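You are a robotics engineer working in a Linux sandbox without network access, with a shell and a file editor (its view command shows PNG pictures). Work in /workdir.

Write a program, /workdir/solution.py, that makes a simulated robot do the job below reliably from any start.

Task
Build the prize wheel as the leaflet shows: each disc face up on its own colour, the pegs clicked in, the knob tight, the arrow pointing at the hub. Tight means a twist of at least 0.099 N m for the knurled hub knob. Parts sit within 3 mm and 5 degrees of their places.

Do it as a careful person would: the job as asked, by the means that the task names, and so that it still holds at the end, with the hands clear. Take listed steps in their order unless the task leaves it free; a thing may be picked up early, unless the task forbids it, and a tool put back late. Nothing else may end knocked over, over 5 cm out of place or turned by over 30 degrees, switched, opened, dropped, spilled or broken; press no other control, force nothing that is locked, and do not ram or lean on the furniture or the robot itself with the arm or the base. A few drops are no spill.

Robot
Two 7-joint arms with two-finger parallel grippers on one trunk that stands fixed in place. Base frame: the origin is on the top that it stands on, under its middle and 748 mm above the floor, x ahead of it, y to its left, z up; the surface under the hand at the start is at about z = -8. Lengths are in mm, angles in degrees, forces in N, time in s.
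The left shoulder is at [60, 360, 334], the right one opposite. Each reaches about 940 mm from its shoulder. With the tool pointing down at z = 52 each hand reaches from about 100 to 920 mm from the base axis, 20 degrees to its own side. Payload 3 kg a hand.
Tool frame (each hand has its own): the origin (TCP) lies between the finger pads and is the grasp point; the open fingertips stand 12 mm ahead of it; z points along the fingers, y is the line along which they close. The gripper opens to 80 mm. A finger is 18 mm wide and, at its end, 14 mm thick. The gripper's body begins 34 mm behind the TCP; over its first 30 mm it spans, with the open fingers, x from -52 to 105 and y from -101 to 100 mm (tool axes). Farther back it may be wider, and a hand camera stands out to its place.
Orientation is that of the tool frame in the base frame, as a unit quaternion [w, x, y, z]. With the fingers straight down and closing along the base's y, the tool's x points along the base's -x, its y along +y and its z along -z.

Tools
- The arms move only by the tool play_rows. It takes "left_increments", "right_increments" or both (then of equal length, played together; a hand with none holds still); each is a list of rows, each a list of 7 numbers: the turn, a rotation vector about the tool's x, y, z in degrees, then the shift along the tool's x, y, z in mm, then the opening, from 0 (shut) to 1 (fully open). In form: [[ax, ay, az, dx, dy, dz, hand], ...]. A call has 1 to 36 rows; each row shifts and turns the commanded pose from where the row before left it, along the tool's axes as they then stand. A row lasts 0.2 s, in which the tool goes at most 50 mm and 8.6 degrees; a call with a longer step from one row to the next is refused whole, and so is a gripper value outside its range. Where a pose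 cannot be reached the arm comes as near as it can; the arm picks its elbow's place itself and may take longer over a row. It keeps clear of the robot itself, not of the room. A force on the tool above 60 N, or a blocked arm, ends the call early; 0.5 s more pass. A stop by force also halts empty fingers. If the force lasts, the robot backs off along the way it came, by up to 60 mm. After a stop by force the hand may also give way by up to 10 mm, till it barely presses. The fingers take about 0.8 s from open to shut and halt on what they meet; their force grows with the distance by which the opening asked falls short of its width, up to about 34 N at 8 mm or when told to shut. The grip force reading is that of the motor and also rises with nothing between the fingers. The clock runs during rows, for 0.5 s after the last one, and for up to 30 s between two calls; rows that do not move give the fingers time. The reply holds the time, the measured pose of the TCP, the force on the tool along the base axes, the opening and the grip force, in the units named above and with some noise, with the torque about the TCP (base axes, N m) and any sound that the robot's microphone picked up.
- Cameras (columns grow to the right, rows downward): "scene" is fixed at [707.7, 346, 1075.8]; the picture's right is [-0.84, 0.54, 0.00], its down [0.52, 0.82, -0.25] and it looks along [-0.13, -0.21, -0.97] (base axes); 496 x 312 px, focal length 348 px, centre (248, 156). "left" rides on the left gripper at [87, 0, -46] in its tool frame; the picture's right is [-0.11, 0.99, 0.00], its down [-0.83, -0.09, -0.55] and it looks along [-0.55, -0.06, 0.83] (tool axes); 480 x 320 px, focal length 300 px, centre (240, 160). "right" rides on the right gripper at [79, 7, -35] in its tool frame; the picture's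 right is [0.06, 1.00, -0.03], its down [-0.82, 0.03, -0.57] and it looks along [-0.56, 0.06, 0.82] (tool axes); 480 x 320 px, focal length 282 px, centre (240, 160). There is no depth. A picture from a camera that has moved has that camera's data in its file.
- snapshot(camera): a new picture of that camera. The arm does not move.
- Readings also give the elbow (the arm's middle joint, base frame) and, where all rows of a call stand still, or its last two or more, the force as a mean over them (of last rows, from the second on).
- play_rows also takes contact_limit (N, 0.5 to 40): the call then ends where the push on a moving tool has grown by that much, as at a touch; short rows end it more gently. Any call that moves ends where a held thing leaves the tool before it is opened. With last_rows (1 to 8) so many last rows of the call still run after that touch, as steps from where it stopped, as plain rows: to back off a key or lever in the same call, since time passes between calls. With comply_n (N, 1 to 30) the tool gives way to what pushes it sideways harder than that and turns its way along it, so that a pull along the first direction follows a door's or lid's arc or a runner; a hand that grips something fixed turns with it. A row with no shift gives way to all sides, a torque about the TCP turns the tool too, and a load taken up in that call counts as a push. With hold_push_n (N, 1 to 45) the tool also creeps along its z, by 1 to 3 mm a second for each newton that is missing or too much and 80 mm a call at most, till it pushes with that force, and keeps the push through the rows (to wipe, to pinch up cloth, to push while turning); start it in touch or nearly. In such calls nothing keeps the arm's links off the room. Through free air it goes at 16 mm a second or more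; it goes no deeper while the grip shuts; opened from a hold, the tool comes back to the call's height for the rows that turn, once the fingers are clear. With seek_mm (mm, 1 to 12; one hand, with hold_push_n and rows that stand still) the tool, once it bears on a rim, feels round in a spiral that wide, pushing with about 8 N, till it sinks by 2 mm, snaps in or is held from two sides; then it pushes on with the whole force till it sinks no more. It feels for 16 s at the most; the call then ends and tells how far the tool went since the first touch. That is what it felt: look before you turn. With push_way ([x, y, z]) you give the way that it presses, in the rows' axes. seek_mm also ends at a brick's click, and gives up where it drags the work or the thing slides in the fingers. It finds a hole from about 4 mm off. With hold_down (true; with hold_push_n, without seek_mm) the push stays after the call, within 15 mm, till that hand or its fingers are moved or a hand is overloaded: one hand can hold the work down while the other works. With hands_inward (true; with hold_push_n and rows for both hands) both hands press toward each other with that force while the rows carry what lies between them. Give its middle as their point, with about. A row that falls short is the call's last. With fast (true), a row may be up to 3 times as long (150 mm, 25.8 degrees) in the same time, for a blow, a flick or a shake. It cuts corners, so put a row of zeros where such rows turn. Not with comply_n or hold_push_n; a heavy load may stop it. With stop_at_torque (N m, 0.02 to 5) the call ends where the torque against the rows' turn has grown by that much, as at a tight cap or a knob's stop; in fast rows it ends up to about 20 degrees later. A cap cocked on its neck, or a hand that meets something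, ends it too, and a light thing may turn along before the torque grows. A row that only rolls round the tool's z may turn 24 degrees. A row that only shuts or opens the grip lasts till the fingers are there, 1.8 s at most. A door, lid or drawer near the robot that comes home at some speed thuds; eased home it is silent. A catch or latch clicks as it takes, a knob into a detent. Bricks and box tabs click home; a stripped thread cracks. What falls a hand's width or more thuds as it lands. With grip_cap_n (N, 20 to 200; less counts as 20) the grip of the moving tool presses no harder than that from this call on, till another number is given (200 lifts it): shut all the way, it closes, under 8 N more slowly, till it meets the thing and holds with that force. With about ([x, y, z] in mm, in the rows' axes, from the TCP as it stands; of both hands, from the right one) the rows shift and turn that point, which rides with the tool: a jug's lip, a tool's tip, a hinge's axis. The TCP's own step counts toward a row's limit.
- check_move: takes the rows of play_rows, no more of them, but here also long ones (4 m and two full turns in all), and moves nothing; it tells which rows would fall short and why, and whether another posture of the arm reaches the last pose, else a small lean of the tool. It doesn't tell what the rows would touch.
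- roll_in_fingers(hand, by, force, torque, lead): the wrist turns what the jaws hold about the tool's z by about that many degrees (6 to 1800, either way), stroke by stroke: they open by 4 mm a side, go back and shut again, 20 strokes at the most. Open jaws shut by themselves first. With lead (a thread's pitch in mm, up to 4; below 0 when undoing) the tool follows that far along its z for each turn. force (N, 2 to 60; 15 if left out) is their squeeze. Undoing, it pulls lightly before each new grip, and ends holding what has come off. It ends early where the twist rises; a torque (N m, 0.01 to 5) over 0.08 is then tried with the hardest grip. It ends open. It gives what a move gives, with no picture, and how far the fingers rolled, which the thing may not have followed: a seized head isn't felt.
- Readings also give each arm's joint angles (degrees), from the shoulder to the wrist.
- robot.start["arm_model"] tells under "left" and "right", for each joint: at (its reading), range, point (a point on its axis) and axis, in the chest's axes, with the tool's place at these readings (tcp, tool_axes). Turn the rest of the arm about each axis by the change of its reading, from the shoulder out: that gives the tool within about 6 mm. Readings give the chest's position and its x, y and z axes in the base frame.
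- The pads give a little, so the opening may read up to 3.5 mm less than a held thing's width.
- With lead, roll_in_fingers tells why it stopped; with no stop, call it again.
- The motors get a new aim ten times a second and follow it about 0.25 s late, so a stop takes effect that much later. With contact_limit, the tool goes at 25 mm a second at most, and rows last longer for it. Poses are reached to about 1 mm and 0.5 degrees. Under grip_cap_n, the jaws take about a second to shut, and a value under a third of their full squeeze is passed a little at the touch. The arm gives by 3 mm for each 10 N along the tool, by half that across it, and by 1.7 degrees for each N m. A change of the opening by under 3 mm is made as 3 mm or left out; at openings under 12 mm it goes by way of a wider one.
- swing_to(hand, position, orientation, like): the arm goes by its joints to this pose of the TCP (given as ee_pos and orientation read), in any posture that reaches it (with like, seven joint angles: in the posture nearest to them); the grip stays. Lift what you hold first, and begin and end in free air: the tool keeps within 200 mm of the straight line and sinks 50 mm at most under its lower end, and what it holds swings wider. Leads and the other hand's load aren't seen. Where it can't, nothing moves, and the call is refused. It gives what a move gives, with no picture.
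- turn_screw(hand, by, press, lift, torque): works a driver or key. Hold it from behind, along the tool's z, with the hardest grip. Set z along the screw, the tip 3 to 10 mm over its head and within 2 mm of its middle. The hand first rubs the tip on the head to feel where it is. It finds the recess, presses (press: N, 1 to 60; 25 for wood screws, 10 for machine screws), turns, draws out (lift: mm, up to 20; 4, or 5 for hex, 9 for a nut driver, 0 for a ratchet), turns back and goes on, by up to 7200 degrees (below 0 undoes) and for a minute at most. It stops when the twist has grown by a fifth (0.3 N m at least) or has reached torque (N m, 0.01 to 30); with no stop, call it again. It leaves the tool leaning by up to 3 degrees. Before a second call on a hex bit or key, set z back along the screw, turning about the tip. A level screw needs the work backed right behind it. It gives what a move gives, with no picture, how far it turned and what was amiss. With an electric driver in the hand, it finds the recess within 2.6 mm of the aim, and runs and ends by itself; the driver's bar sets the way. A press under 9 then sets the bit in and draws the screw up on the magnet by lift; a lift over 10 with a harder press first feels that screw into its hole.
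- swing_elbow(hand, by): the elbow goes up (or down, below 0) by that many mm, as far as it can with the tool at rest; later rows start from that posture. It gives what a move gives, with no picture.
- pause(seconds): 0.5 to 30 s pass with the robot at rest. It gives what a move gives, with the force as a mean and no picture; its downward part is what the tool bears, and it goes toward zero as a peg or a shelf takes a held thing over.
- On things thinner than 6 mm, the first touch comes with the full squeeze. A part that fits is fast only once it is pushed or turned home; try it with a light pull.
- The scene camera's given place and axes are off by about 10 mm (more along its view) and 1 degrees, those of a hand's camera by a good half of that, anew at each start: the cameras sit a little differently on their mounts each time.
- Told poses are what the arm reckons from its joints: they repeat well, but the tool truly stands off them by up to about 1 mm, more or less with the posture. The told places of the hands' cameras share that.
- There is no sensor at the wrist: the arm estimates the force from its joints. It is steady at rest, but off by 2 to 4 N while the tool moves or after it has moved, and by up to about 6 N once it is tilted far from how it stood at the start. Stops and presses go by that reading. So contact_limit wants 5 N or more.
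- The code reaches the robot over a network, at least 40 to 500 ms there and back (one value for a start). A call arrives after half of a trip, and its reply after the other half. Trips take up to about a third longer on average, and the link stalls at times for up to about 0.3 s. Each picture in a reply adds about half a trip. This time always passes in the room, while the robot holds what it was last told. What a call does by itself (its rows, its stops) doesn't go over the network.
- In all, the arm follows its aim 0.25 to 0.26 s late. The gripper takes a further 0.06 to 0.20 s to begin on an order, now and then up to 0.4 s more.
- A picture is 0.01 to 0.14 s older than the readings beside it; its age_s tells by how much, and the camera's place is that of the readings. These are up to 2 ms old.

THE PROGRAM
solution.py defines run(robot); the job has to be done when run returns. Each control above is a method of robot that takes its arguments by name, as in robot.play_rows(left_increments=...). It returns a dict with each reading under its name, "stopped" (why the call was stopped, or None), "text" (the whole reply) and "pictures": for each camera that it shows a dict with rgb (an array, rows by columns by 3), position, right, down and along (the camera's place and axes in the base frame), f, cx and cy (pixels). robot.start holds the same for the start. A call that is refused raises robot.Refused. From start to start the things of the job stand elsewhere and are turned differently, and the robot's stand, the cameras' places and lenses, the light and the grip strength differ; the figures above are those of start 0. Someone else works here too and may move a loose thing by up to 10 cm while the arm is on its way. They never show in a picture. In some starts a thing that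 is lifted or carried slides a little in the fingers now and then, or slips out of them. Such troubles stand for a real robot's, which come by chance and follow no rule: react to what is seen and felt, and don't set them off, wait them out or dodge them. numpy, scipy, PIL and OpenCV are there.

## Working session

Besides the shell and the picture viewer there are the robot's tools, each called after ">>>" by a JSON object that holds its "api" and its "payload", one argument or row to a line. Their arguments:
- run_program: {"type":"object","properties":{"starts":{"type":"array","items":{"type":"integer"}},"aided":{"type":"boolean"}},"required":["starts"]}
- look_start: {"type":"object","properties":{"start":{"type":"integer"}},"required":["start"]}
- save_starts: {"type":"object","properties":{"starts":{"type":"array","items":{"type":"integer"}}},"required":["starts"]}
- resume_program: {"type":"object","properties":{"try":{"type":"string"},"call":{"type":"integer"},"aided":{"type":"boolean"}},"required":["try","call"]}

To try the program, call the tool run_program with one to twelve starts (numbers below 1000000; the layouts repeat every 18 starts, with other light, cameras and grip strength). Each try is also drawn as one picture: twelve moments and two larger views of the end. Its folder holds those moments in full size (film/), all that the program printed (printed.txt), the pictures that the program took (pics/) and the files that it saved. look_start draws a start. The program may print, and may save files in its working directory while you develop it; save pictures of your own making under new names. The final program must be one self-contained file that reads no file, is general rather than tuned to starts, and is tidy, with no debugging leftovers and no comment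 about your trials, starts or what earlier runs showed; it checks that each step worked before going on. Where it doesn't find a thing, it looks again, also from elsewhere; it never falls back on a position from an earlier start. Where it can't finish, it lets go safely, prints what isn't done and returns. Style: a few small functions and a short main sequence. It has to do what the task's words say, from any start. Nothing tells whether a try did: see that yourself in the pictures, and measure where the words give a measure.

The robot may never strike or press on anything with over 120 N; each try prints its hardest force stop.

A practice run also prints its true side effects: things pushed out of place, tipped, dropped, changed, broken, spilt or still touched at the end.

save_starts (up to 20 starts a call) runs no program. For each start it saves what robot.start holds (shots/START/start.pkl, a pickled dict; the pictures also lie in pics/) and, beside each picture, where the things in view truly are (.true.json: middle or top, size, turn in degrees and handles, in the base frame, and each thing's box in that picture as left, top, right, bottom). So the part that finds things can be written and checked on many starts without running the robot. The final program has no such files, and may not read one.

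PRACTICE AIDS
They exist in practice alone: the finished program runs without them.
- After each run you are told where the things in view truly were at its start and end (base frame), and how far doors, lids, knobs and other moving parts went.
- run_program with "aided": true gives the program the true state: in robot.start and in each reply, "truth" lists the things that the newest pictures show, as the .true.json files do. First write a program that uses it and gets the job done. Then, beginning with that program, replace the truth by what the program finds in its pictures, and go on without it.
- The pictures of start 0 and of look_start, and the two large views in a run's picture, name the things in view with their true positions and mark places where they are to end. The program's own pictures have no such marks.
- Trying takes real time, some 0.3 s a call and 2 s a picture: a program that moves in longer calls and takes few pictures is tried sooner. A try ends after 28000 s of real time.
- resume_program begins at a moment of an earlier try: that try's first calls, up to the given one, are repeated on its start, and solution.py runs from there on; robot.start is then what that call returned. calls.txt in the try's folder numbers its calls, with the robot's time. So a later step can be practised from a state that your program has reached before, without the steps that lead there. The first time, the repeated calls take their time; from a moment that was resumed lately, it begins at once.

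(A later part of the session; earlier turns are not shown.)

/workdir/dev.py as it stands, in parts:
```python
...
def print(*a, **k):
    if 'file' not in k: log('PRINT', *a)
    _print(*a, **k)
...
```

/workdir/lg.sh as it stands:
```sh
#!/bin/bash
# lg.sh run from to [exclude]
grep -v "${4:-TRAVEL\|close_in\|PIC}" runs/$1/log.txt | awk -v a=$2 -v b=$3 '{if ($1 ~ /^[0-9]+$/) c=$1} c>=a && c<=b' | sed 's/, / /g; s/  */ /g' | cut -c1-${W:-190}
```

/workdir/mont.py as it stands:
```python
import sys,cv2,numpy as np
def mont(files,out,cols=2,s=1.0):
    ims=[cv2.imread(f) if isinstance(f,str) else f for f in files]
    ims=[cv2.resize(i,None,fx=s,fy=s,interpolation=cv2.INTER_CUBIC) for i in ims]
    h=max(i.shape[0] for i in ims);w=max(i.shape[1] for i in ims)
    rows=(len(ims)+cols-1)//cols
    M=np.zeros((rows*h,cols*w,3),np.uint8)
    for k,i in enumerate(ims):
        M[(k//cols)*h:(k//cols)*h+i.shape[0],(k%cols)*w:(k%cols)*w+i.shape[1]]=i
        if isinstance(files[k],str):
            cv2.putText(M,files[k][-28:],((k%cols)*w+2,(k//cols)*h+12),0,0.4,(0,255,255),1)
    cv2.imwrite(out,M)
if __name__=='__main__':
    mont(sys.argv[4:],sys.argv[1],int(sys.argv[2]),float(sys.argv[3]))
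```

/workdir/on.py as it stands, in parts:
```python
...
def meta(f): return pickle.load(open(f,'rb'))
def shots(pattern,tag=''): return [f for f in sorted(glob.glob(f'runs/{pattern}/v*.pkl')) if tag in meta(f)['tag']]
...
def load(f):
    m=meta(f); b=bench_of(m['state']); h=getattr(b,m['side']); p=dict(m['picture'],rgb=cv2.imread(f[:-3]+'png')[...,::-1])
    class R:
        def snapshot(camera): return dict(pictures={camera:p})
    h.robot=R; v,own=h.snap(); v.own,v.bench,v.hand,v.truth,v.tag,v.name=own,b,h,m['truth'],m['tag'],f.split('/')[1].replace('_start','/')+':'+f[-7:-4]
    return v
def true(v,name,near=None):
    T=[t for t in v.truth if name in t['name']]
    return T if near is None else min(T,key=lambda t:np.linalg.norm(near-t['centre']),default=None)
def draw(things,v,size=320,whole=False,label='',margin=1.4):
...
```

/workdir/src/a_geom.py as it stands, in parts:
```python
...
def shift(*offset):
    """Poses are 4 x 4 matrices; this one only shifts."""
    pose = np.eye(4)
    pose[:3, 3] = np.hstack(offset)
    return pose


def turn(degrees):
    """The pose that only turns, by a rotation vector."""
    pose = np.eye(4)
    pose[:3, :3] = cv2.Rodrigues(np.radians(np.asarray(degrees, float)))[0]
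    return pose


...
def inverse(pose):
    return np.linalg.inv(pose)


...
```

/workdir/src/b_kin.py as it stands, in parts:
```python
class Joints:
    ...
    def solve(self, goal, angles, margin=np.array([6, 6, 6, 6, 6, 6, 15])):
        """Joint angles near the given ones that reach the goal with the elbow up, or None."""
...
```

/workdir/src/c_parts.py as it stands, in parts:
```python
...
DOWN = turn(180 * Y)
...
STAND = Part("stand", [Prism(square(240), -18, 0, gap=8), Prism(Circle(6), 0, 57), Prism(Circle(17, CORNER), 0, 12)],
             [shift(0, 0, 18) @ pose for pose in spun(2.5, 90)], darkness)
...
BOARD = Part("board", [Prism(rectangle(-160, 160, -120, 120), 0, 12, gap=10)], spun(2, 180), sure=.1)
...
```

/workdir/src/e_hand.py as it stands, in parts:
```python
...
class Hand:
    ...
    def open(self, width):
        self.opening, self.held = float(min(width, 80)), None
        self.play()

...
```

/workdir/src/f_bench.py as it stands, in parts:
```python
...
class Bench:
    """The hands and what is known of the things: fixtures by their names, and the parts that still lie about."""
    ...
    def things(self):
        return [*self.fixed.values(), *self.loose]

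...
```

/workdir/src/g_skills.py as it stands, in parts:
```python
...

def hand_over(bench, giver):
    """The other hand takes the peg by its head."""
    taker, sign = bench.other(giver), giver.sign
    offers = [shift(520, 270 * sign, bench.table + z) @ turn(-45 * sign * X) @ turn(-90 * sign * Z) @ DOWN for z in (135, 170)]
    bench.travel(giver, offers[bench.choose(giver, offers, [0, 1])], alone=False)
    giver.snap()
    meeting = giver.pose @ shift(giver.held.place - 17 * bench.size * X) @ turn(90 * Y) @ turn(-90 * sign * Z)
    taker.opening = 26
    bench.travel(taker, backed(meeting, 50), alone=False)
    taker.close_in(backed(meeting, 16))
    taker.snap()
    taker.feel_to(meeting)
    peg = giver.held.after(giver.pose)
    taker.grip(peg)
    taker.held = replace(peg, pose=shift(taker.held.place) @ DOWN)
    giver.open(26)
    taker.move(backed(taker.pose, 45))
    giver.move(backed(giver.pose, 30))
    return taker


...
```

View /workdir/runs/017_start25/film.png

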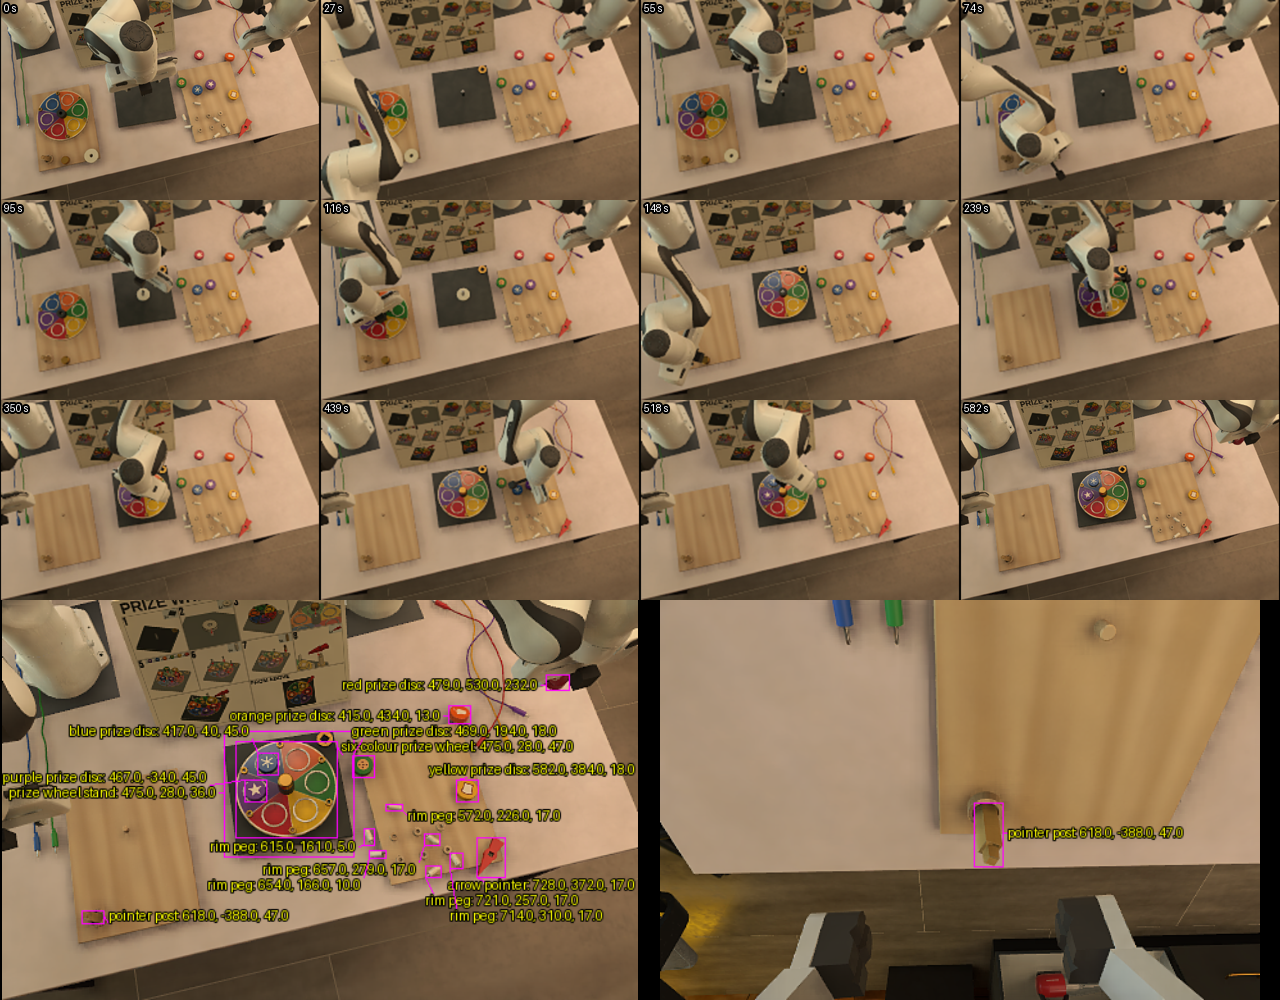

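```bash
cd /workdir && ./lg.sh 017_start25 197 212; cat > /tmp/r.py <<'E'
from on import *
import json
b=Bench(Rb); h=b.left
for x in (300,320,334,350,365,400):
  for lean in (0,10,20):
    q=h.joints.solve(shift(x,370,15)@turn(Y*lean)@DOWN,[0,20,0,150,0,20,0],np.zeros(7)+.1); print(x,lean,q)
for f in sorted(glob.glob('shots/*/pics/*scene*.true.json'),key=lambda f:int(f.split('/')[1])):
    T=json.load(open(f)); T=T if isinstance(T,list) else list(T.values())[0]
    o=[(t['name'][:5],t['centre'][:2],int(np.hypot(t['centre'][0]-60,t['centre'][1]-360))) for t in T if ('disc' in t['name'] or 'arrow' in t['name']) and np.hypot(t['centre'][0]-60,t['centre'][1]-360)<325]
    if o: print(f.split('/')[1],o)
E
PYTHONPATH=. python3 /tmp/r.py
```

```text
 201 556.0 l pick.feel_to 5 [363.2 313.0 14.7] F [-0.3 -0.7 -0.9] w 56.8 q [137 94 19 102] {'stops so': '1'}
 202 557.9 l grip.open 1 [363.3 313.0 14.8] F [-0.3 -0.6 -0.8] w 41.6 q [137 94 19 102] {'stops so': '1'}
 204 559.8 l pick.move 4 [363.1 313.6 38.7] F [-0.9 -1.4 -2.0] w 41.6 q [132 83 16 111] {'stops so': '1'}
 205 561.6 l travel.fly 18 [362.9 313.1 105.8] F [-0.1 -0.2 -1.8] w 41.6 q [ 90 85 59 119] {'stops so': '1'}
 206 561.6 PRINT Mishap: the wheel is no longer where it was
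 207 563.0 l move 2 [363.3 313.8 106.9] F [-0.9 -0.7 -1.0] w 41.6 q [ 90 85 60 119] {'stops so': '1'}
 207 563.0 ===== discs_are_in
 208 564.2 l travel.fly 20 [363.3 313.8 106.9] F [-0.9 -0.7 -1.1] w 41.6 q [ 90 85 60 119] {'stops so': '1'}
 210 565.6 l travel.fly 11 [363.3 313.8 106.9] F [-0.8 -0.7 -0.9] w 41.6 q [ 90 85 60 119] {'stops so': '1'}
 211 565.6 PRINT Mishap: the wheel is not to be seen on its stand
 212 566.9 l move 2 [363.3 313.8 106.9] F [-0.9 -0.7 -0.9] w 41.6 q [ 90 85 60 119] {'stops so': '1'}
 212 566.9 ===== discs_are_inTraceback (most recent call last):
  File "/tmp/r.py", line 1, in <module>
    from on import *
  File "/workdir/on.py", line 4, in <module>
    for f in sorted(glob.glob('src/*.py')): exec(compile(open(f).read(),f,'exec'))
                                            ~~~~^^^^^^^^^^^^^^^^^^^^^^^^^^^^^^^^^^
  File "src/a_geom.py", line 6, in <module>
    import cv2
ModuleNotFoundError: No module named 'cv2'
```

```bash
cd /workdir && sed -n '/pegs_are_in/,$p' runs/017_start18/log.txt | grep "INSPECT\|BEST\|PRINT\|LOWER\|HOVER\|heard\|pick.feel\|PICK" | sed 's/, / /g; s/  */ /g' | cut -c1-170
```

```text
 282 616.6 INSPECT guess [571.4 253.7 22.8] 0.51 -> peg [570.9 254. 22.8] tilt 0 ERR [-0.1 -1. 0.8] true tilt 0 rim pe c 0.34
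 282 616.6 BEST_GRIP [570.9 254. 36.1] x [-0.7 -0.7 -0. ] open 26 crowd 0.1
 288 626.3 l pick.feel_to 8 [570.7 253.7 35.6] F [0.5 1.5 -1.5] w 26.3 q [120 73 48 12] 
 291 629.0 PICK held [-0.2 0. 13. ] [-69. 166. 0.4]
 293 633.2 HOVER goal [517.2 -81.1 63.5] x [-0.4 -0.9 0. ] crowd 0.1 held [ 0.2 -0. 13. ] peg [515.8 -80.7 75.4] tilt 0 ERR [-1.2 -0.7 1.4] true tilt 0 rim pe
 297 638.6 LOWER 3.5 off [1.5 0.2]
 298 640.6 l place_peg.press 7 [520.3 -81.9 57.4] F [-3.8 8.5 43.4] w 11.6 q [124 61 55 74] {'heard': 'snap'}
 311 660.6 INSPECT guess [592.5 338.3 22.8] 0.48 -> peg [592.5 338.3 21.1] tilt 2 ERR [ 0.5 -0.7 -0.9] true tilt 0 rim pe c 0.43
 311 660.6 BEST_GRIP [592.1 338.4 34.4] x [-1. -0.2 -0. ] open 26 crowd 0.1
 317 670.0 l pick.feel_to 8 [592.1 338.9 34.3] F [-0.3 2.8 -0.1] w 26.2 q [126 68 41 -23] 
 320 672.9 PICK held [ 0.1 0. 13.2] [-23.5 178.4 0.1]
 322 677.0 HOVER goal [430.4 -40.8 63.7] x [-1. -0.1 0. ] crowd 0.1 held [-1.3 0.5 13.2] peg [434.6 -40. 72.6] tilt 0 ERR [ 1.6 -0. -0.4] true tilt 1 rim pe
 326 682.3 LOWER 4.4 off [0.8 0.8]
 327 684.3 l place_peg.press 7 [433.6 -43.0 57.3] F [-4.6 5.6 45.2] w 11.6 q [131 54 40 17] {'heard': 'snap'}
 340 704.2 INSPECT guess [656.7 268.4 11.3] 0.41 -> peg [655.4 268.7 10.7] tilt 92 ERR [-1.6 49.7 0.7] true tilt 90 rim pe c 0.39
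 340 704.2 BEST_GRIP [667.6 267.7 18.1] x [-1. 0.1 0. ] open 17 crowd 1.5
 346 713.6 l pick.feel_to 6 [667.2 267.5 17.1] F [-1.7 1.4 -1.1] w 17.3 q [131 59 50 -30] 
 349 716.3 PICK held [11.8 0. 6.9] [ 2.1 -90.3 -2.4]
 361 740.6 INSPECT guess [627.8 360.5 10.1] 1.00 -> peg [627.9 358.7 10.7] tilt 90 ERR [-29.1 139.7 0.7] true tilt 90 rim pe c 0.37
 361 740.6 BEST_GRIP [621.5 358.6 18.5] x [-1. -0. 0.] open 22 crowd 0.8
 363 744.3 PRINT Mishap: the peg is no longer where it was
 378 782.0 INSPECT guess [597.1 456.6 -1.1] 0.41 -> peg [596.9 456.7 -1.1] tilt 90 ERR [-60.1 237.7 -11.1] true tilt 90 rim pe c 0.31
 378 782.0 BEST_GRIP [596.9 456.7 6.7] x [-0.1 -1. -0. ] open 42 crowd 0.7
 384 791.6 l pick.feel_to 6 [597.1 456.4 5.9] F [1.2 0.3 -0.9] w 41.7 q [130 68 42 33] 
 387 794.3 PICK held [-0.4 0. 7. ] [ 69.3 -69.2 69.1]
 399 818.2 INSPECT guess [559.9 400.5 11.2] 1.00 -> peg [559.6 399.4 10.7] tilt 90 ERR [-97.4 180.4 0.7] true tilt 90 rim pe c 0.37
 399 818.2 BEST_GRIP [553.1 399.4 18.6] x [-1. -0. 0.] open 22 crowd 0.9
 405 827.4 l pick.feel_to 6 [553.7 398.9 18.7] F [1.3 -0.4 -0.1] w 22.6 q [138 58 31 -44] 
 408 830.0 PICK held [-5.9 0. 7.9] [ 14.9 -89.2 -15.2]
 424 853.9 HOVER goal [597. -24.7 67.7] x [-1. -0.1 0. ] crowd 0.1 held [-0.9 -0.2 17.2] peg [598.1 -26.2 76.1] tilt 0 ERR [78.1 53.8 26.1] true tilt 0 rim pe
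 428 859.6 LOWER 1.9 off [0.8 0.9]
 429 861.6 r place_peg.press 7 [601.2 -20.9 63.2] F [-5.7 -2.5 43.5] w 10.7 q [-21 24 36 12] {'heard': 'snap'}
 444 885.5 INSPECT guess [567.2 170.8 -1.1] 0.38 -> peg [567.1 171.3 -1.8] tilt 91 ERR [-0.9 -0.7 0.2] true tilt 90 rim pe c 0.32
 444 885.5 BEST_GRIP [565.5 176. 6. ] x [ 0.3 -1. -0. ] open 42 crowd 8.6
 450 895.2 l pick.feel_to 6 [565.6 175.9 16.0] F [-0.2 0.8 0.1] w 41.4 q [133 63 37 86] {'stopped': 'TOUCH'}
 450 895.2 PRINT Mishap: the fingers met something beside the peg
 465 934.8 INSPECT guess [567. 171.5 -1.1] 0.39 -> peg [567.1 171.4 -1.8] tilt 91 ERR [-0.9 -0.6 0.2] true tilt 90 rim pe c 0.31
 465 934.8 BEST_GRIP [565.4 176.1 6. ] x [ 0.3 -1. -0. ] open 42 crowd 8.6
 471 944.3 l pick.feel_to 6 [565.8 176.0 16.0] F [0.7 0.3 0.2] w 41.4 q [134 62 36 87] {'stopped': 'TOUCH'}
 471 944.3 PRINT Mishap: the fingers met something beside the peg
 486 983.6 INSPECT guess [567. 171.5 -1.1] 0.38 -> peg [567.2 171.3 -1.1] tilt 90 ERR [-0.8 -0.7 0.9] true tilt 90 rim pe c 0.30
 486 983.6 BEST_GRIP [565.6 176. 6.7] x [ 0.3 -1. -0. ] open 42 crowd 8.3
 492 993.1 l pick.feel_to 6 [565.8 176.0 16.6] F [1.2 0.1 1.3] w 41.4 q [134 61 38 88] {'stopped': 'TOUCH'}
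 492 993.1 PRINT Mishap: the fingers met something beside the peg
 507 1034.8 INSPECT guess [567.1 171.5 -1.1] 0.37 -> peg [567. 171.4 -1.1] tilt 90 ERR [-1. -0.6 0.9] true tilt 90 rim pe c 0.30
 507 1034.8 BEST_GRIP [565.4 176.1 6.7] x [ 0.3 -1. -0. ] open 42 crowd 8.2
 513 1044.4 l pick.feel_to 6 [566.0 176.7 16.4] F [0.2 1.6 -0.1] w 41.4 q [134 61 37 88] {'stopped': 'TOUCH'}
 513 1044.4 PRINT Mishap: the fingers met something beside the peg
 528 1085.7 INSPECT guess [567. 171.5 -1.1] 0.40 -> peg [567.1 171.4 -1.6] tilt 91 ERR [-0.9 -0.6 0.4] true tilt 90 rim pe c 0.32
 528 1085.7 BEST_GRIP [565.5 176.1 6.2] x [ 0.3 -1. -0. ] open 42 crowd 8.5
 534 1095.4 l pick.feel_to 6 [565.8 176.6 16.2] F [-0.4 0.4 -0.4] w 41.4 q [133 62 37 87] {'stopped': 'TOUCH'}
 534 1095.4 PRINT Mishap: the fingers met something beside the peg
 535 1096.4 PRINT Not done: the pegs the post the arrow
 536 1100.0 PRINT end 1100.0 calls 536 pics 167
```

```bash
cd /workdir && cat > py <<'E'
#!/bin/bash
cd /workdir; PYTHONPATH=/workdir:$PYTHONPATH python3 "$@"
E
chmod +x py; ./py /tmp/r.py; grep " l travel.fly" runs/017_start18/log.txt | awk '$1>105 && $1<285' | sed 's/, / /g; s/  */ /g; s/F \[[^]]*\] w [0-9.]*//; s/l travel.fly//; s/\.[0-9]//g' | cut -c1-70 | paste - - 
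```

```text
300 0 None
300 10 [ -0.72  12.49  -1.54 173.72  -0.88   3.79  -1.37]
300 20 [ -1.07  12.63  -1.11 167.95  -1.53  19.41  -0.67]
320 0 None
320 10 [ -0.91  13.25  -1.2  170.59  -0.83   6.16  -1.27]
320 20 [ -1.06  13.81  -0.93 164.67  -1.26  21.51  -0.75]
334 0 [ -1.89  16.27  -0.37 173.18  -0.61  -9.45  -1.64]
334 10 [ -0.99  13.89  -1.01 168.35  -0.77   7.75  -1.23]
334 20 [ -1.05  14.7   -0.83 162.34  -1.11  22.95  -0.79]
350 0 [ -1.87  16.59  -0.27 170.75  -0.59  -7.34  -1.54]
350 10 [ -1.05  14.71  -0.84 165.77  -0.69   9.52  -1.2 ]
350 20 [ -1.03  15.77  -0.74 159.65  -0.98  24.57  -0.81]
365 0 [ -1.84  17.02  -0.17 168.42  -0.5   -5.45  -1.51]
365 10 [ -1.08  15.55  -0.72 163.3   -0.61  11.14  -1.18]
365 20 [ -1.01  16.83  -0.66 157.09  -0.87  26.08  -0.83]
400 0 [ -1.73  18.44  -0.03 162.85  -0.27  -1.29  -1.48]
400 10 [ -1.08  17.76  -0.53 157.43  -0.46  14.8   -1.15]
400 20 [ -0.97  19.46  -0.53 150.99  -0.68  29.55  -0.85]
 107 313  10 [527 -33 160]  q [-53 32 53 119] 	 109 318  12 [449 214 181]  q [-43 17 75 2] 
 111 321  9 [388 343 180]  q [-49 -1 70 1] 	 113 323  9 [439 464 181]  q [-58 3 73 -19] 
 115 335  9 [658 444 180]  q [-40 21 96 -23] 	 117 337  7 [618 303 180]  q [-40 24 91 -12] 
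 119 339  7 [658 174 180]  q [-32 28 99 0] 	 121 368  8 [487 43 207]  q [-29 4 62 -28] 
 123 371  12 [497 -22 208]  q [-38 33 47 74] 	 125 375  13 [408 285 109]  q [-46 -3 20 -44] 
 127 378  12 [416 233 109]  q [-32 -2 17 73] 	 129 381  8 [430 262 69]  q [-19 14 14 4] 
 138 393  11 [446 7 76]  q [-14 12 26 39] 	 146 403  10 [487 43 208]  q [ -8 -2 61 -23] 
 148 406  11 [496 -21 208]  q [-16 25 44 79] 	 150 411  15 [404 460 110]  q [-50 -6 21 -70] 
 152 414  12 [413 408 109]  q [-32 -4 16 47] 	 154 417  6 [426 436 70]  q [-26 19 13 19] 
 163 429  13 [471 66 75]  q [-29 26 26 112] 	 171 440  14 [487 42 208]  q [-16 0 61 -25] 
 173 443  11 [497 -21 207]  q [-23 27 45 77] 	 175 448  18 [387 309 110]  q [ -40 -16 21 -117] 
 177 453  19 [377 253 109]  q [ 3 -2 16 114] 	 179 460  11 [368 283 70]  q [102 81 42 96] 
 188 472  14 [539 73 76]  q [115 68 54 55] 	 196 483  13 [487 43 208]  q [108 30 68 -47] 
 198 486  13 [496 -21 207]  q [104 62 66 57] 	 200 490  13 [488 452 110]  q [ 110 49 38 -104] 
 202 494  15 [501 401 109]  q [104 66 44 3] 	 204 498  11 [516 430 69]  q [116 63 44 -50] 
 213 511  18 [482 -46 77]  q [128 52 46 -74] 	 221 522  13 [486 42 208]  q [106 33 70 -48] 
 223 525  14 [496 -21 208]  q [102 64 67 57] 	 225 529  12 [456 369 108]  q [101 52 35 -96] 
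 227 533  15 [467 317 110]  q [99 69 45 12] 	 229 537  11 [482 348 69]  q [111 70 45 -45] 
 238 549  16 [576 20 75]  q [120 63 56 2] 	 246 559  13 [486 43 207]  q [106 34 69 -49] 
 248 563  14 [495 -21 208]  q [102 64 68 57] 	 250 567  13 [385 397 108]  q [ 76 44 26 -95] 
 252 571  12 [394 346 109]  q [90 70 40 8] 	 254 574  10 [408 376 69]  q [107 70 36 -31] 
 263 587  16 [548 -39 74]  q [124 58 54 -34] 	 271 597  13 [485 43 208]  q [106 33 69 -48] 
 273 601  14 [497 -22 207]  q [102 64 67 57] 	 275 605  11 [486 44 208]  q [108 31 68 -48] 
 277 608  13 [496 -21 207]  q [103 63 66 57] 	 279 612  12 [548 275 117]  q [111 56 47 -86] 
 281 616  15 [558 225 119]  q [107 65 52 26] 	 283 620  12 [570 254 89]  q [112 66 52 14] Traceback (most recent call last):
  File "/tmp/r.py", line 9, in <module>
    o=[(t['name'][:5],t['centre'][:2],int(np.hypot(t['centre'][0]-60,t['centre'][1]-360))) for t in T if ('disc' in t['name'] or 'arrow' in t['name']) and np.hypot(t['centre'][0]-60,t['centre'][1]-360)<325]
                                                                                                    ^
TypeError: 'float' object is not iterable
```

```bash
cd /workdir && cat >> on.py <<'E'
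def starts():
    import json; out={}
    for f in sorted(glob.glob('shots/*/**/*.true.json',recursive=True),key=lambda f:int(f.split('/')[1])):
        T=json.load(open(f)); T=[v for v in T.values() if isinstance(v,list) and v and isinstance(v[0],dict)]
        d=out.setdefault(int(f.split('/')[1]),{})
        for t in (T[0] if T else []): d[(t['name'],tuple(t.get('centre',())))]=t
    return {k:list(v.values()) for k,v in out.items()}
E
cat > /tmp/r.py <<'E'
from on import *
S=starts(); print(S[9][0])
for k,T in S.items():
    o=[(t['name'][:5],t['centre'],int(np.hypot(t['centre'][0]-60,t['centre'][1]-360)),t['tilt'],t.get('turn',t.get('yaw'))) for t in T if ('disc' in t['name'] or 'arrow' in t['name']) and np.hypot(t['centre'][0]-60,t['centre'][1]-360)<325]
    if o and k<18: print(k,o)
E
./py /tmp/r.py
```

```text
{'name': 'prize wheel stand', 'centre': [525.0, 63.0, 28.0], 'size': [226.0, 226.0, 71.0], 'yaw': 71.0, 'tilt': 0, 'foot_top_z': [-7.0, 63.0], 'box': [0, 154, 23, 224]}
0 [('orang', [368.0, 284.0, 12.0], 317, 0, 136.0)]
1 [('red p', [379.0, 351.0, 8.0], 319, 20, -119.0)]
2 [('red p', [351.0, 353.0, 1.0], 291, 0, 68.0), ('orang', [355.0, 428.0, 1.0], 302, 0, -140.0)]
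3 [('red p', [342.0, 401.0, 3.0], 284, 0, 144.0), ('orang', [328.0, 488.0, 3.0], 296, 0, -111.0)]
4 [('red p', [345.0, 358.0, 8.0], 285, 17, 19.0), ('orang', [335.0, 442.0, 2.0], 286, 0, -119.0)]
6 [('red p', [334.0, 380.0, 12.0], 274, 23, 41.0), ('orang', [336.0, 485.0, 11.0], 302, 20, 175.0)]
7 [('red p', [365.0, 312.0, 7.0], 308, 0, 111.0)]
8 [('red p', [366.0, 385.0, 10.0], 307, 18, -40.0)]
9 [('arrow', [260.0, 348.0, -2.0], 200, 0, 42.0)]
10 [('red p', [273.0, 377.0, -1.0], 213, 0, 154.0), ('orang', [361.0, 254.0, 11.0], 319, 0, -13.0)]
11 [('red p', [332.0, 324.0, 0.0], 274, 0, -120.0), ('orang', [354.0, 438.0, 11.0], 304, 35, -20.0)]
12 [('red p', [352.0, 271.0, 15.0], 305, 0, -168.0), ('green', [365.0, 346.0, 15.0], 305, 0, -30.0), ('orang', [370.0, 408.0, 15.0], 313, 0, -126.0)]
14 [('orang', [356.0, 414.0, 7.0], 300, 0, -15.0)]
16 [('orang', [273.0, 434.0, 2.0], 225, 0, -78.0), ('blue ', [349.0, 397.0, 15.0], 291, 0, 94.0)]
```

View /workdir/runs/017_start18/film.png

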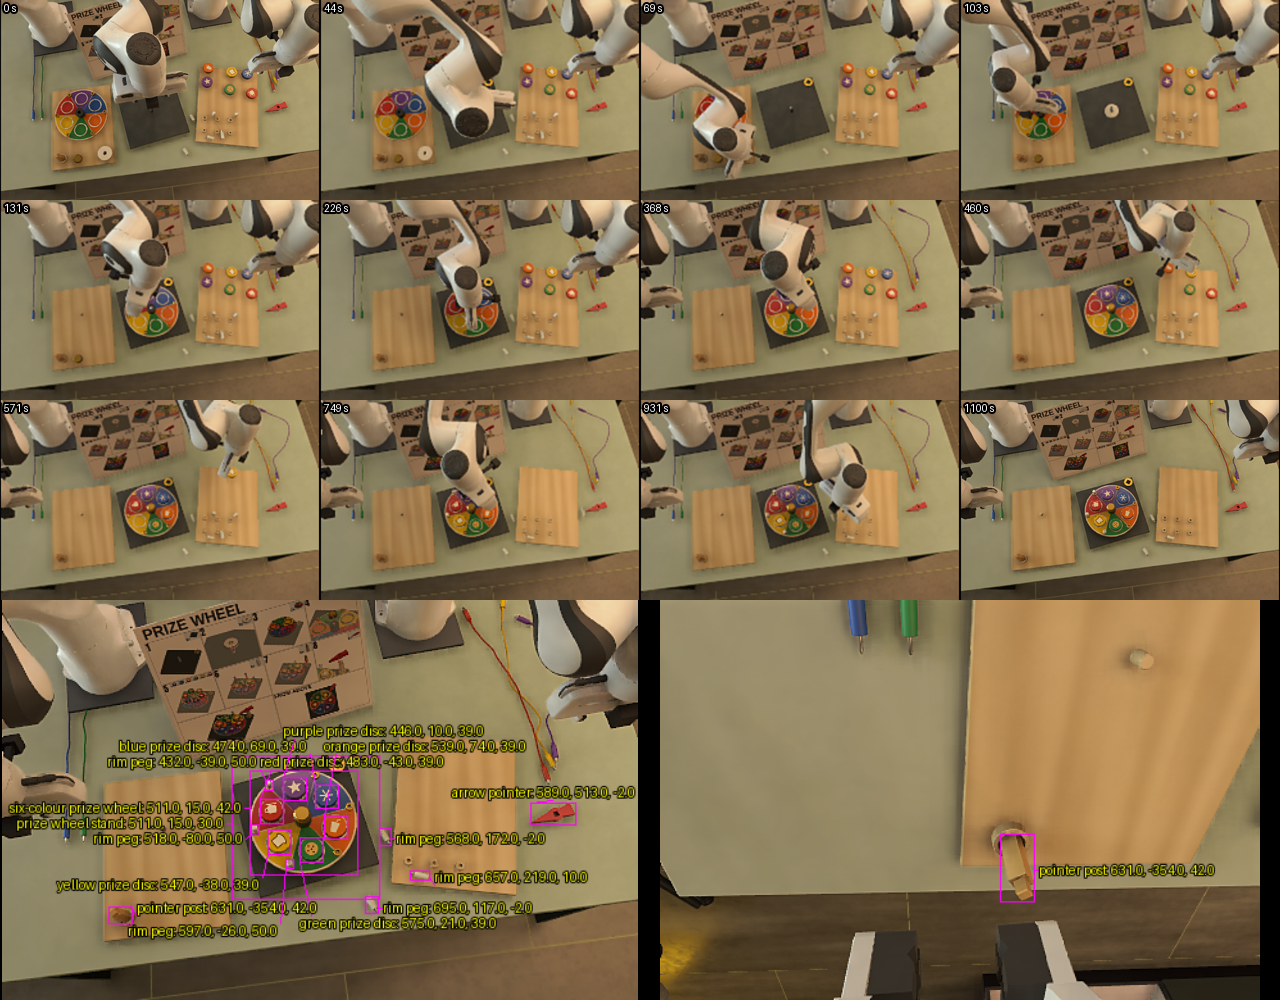

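```bash
cd /workdir
cat > /tmp/r.py <<'E'
from on import *
F=shots('017_start18','place_peg')
for f in F: print(f[-7:-4],meta(f)['tag'].replace('place_peg.',''),end=' | ')
ims=[]
for f in F:
    t=meta(f)['tag']
    if t.endswith('pick') or 'hand_over' in t or t.endswith('hover') or t.endswith('grip'):
        v=load(f); ims.append(draw([x for x in v.bench.things() if x.part in (BOARD,STAND)],v,213,True,t[10:]))
mont(ims[3:19],'/tmp/m.png',4)
E
./py /tmp/r.py | cut -c1-1500; cat mont.py
```

```text
089 take.find.look_round.look | 090 take.find.look_round.look | 091 take.pick | 092 take.pick.grip | 093 hover | 096 take.find.look_round.look | 097 take.find.look_round.look | 098 take.pick | 099 take.pick.grip | 100 hover | 103 take.find.look_round.look | 104 take.find.look_round.look | 105 take.pick | 106 take.pick.grip | 109 take.find.look_round.look | 110 take.find.look_round.look | 111 take.pick | 114 take.find.scan.look | 115 take.find.scan.look | 116 take.find.scan.look | 117 take.find.look_round.look | 118 take.find.look_round.look | 119 take.pick | 120 take.pick.grip | 123 take.find.look_round.look | 124 take.find.look_round.look | 125 take.pick | 126 take.pick.grip | 127 hand_over | 128 hand_over | 129 hand_over.grip | 130 hover | 133 take.find.look_round.look | 134 take.find.look_round.look | 135 take.pick | 138 take.find.scan.look | 139 take.find.scan.look | 140 take.find.scan.look | 141 take.find.look_round.look | 142 take.find.look_round.look | 143 take.pick | 146 take.find.scan.look | 147 take.find.scan.look | 148 take.find.scan.look | 149 take.find.look_round.look | 150 take.find.look_round.look | 151 take.pick | 154 take.find.scan.look | 155 take.find.scan.look | 156 take.find.scan.look | 157 take.find.look_round.look | 158 take.find.look_round.look | 159 take.pick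 | 162 take.find.scan.look | 163 take.find.scan.look | 164 take.find.scan.look | 165 take.find.look_round.look | 166 take.find.look_round.look | 167 take.pick | 
import sys,cv2,numpy as np
def mont(files,out,cols=2,s=1.0):
    ims=[cv2.imread(f) if isinstance(f,str) else f for f in files]
    ims=[cv2.resize(i,None,fx=s,fy=s,interpolation=cv2.INTER_CUBIC) for i in ims]
    h=max(i.shape[0] for i in ims);w=max(i.shape[1] for i in ims)
    rows=(len(ims)+cols-1)//cols
    M=np.zeros((rows*h,cols*w,3),np.uint8)
    for k,i in enumerate(ims):
        M[(k//cols)*h:(k//cols)*h+i.shape[0],(k%cols)*w:(k%cols)*w+i.shape[1]]=i
        if isinstance(files[k],str):
            cv2.putText(M,files[k][-28:],((k%cols)*w+2,(k//cols)*h+12),0,0.4,(0,255,255),1)
    cv2.imwrite(out,M)
if __name__=='__main__':
    mont(sys.argv[4:],sys.argv[1],int(sys.argv[2]),float(sys.argv[3]))
```

```bash
cd /workdir && cat > sh.py <<'E'
# sh.py run size cols n n n ... : montage of dev views with known things
from on import *
ims=[]
for n in sys.argv[4:]:
    v=load(f'runs/{sys.argv[1]}/v{int(n):03d}.pkl'); ims.append(draw([x for x in v.bench.things() if (inverse(v.pose)@x.pose)[2,3]>30],v,int(sys.argv[2]),True,'\n'+'.'.join(v.tag.split('.')[-3:])))
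mont(ims,'/tmp/m.png',int(sys.argv[3]))
E
./py sh.py 017_start18 240 3 105 110 111 126 127 128 129 130 135
```

```text
(no output)
```

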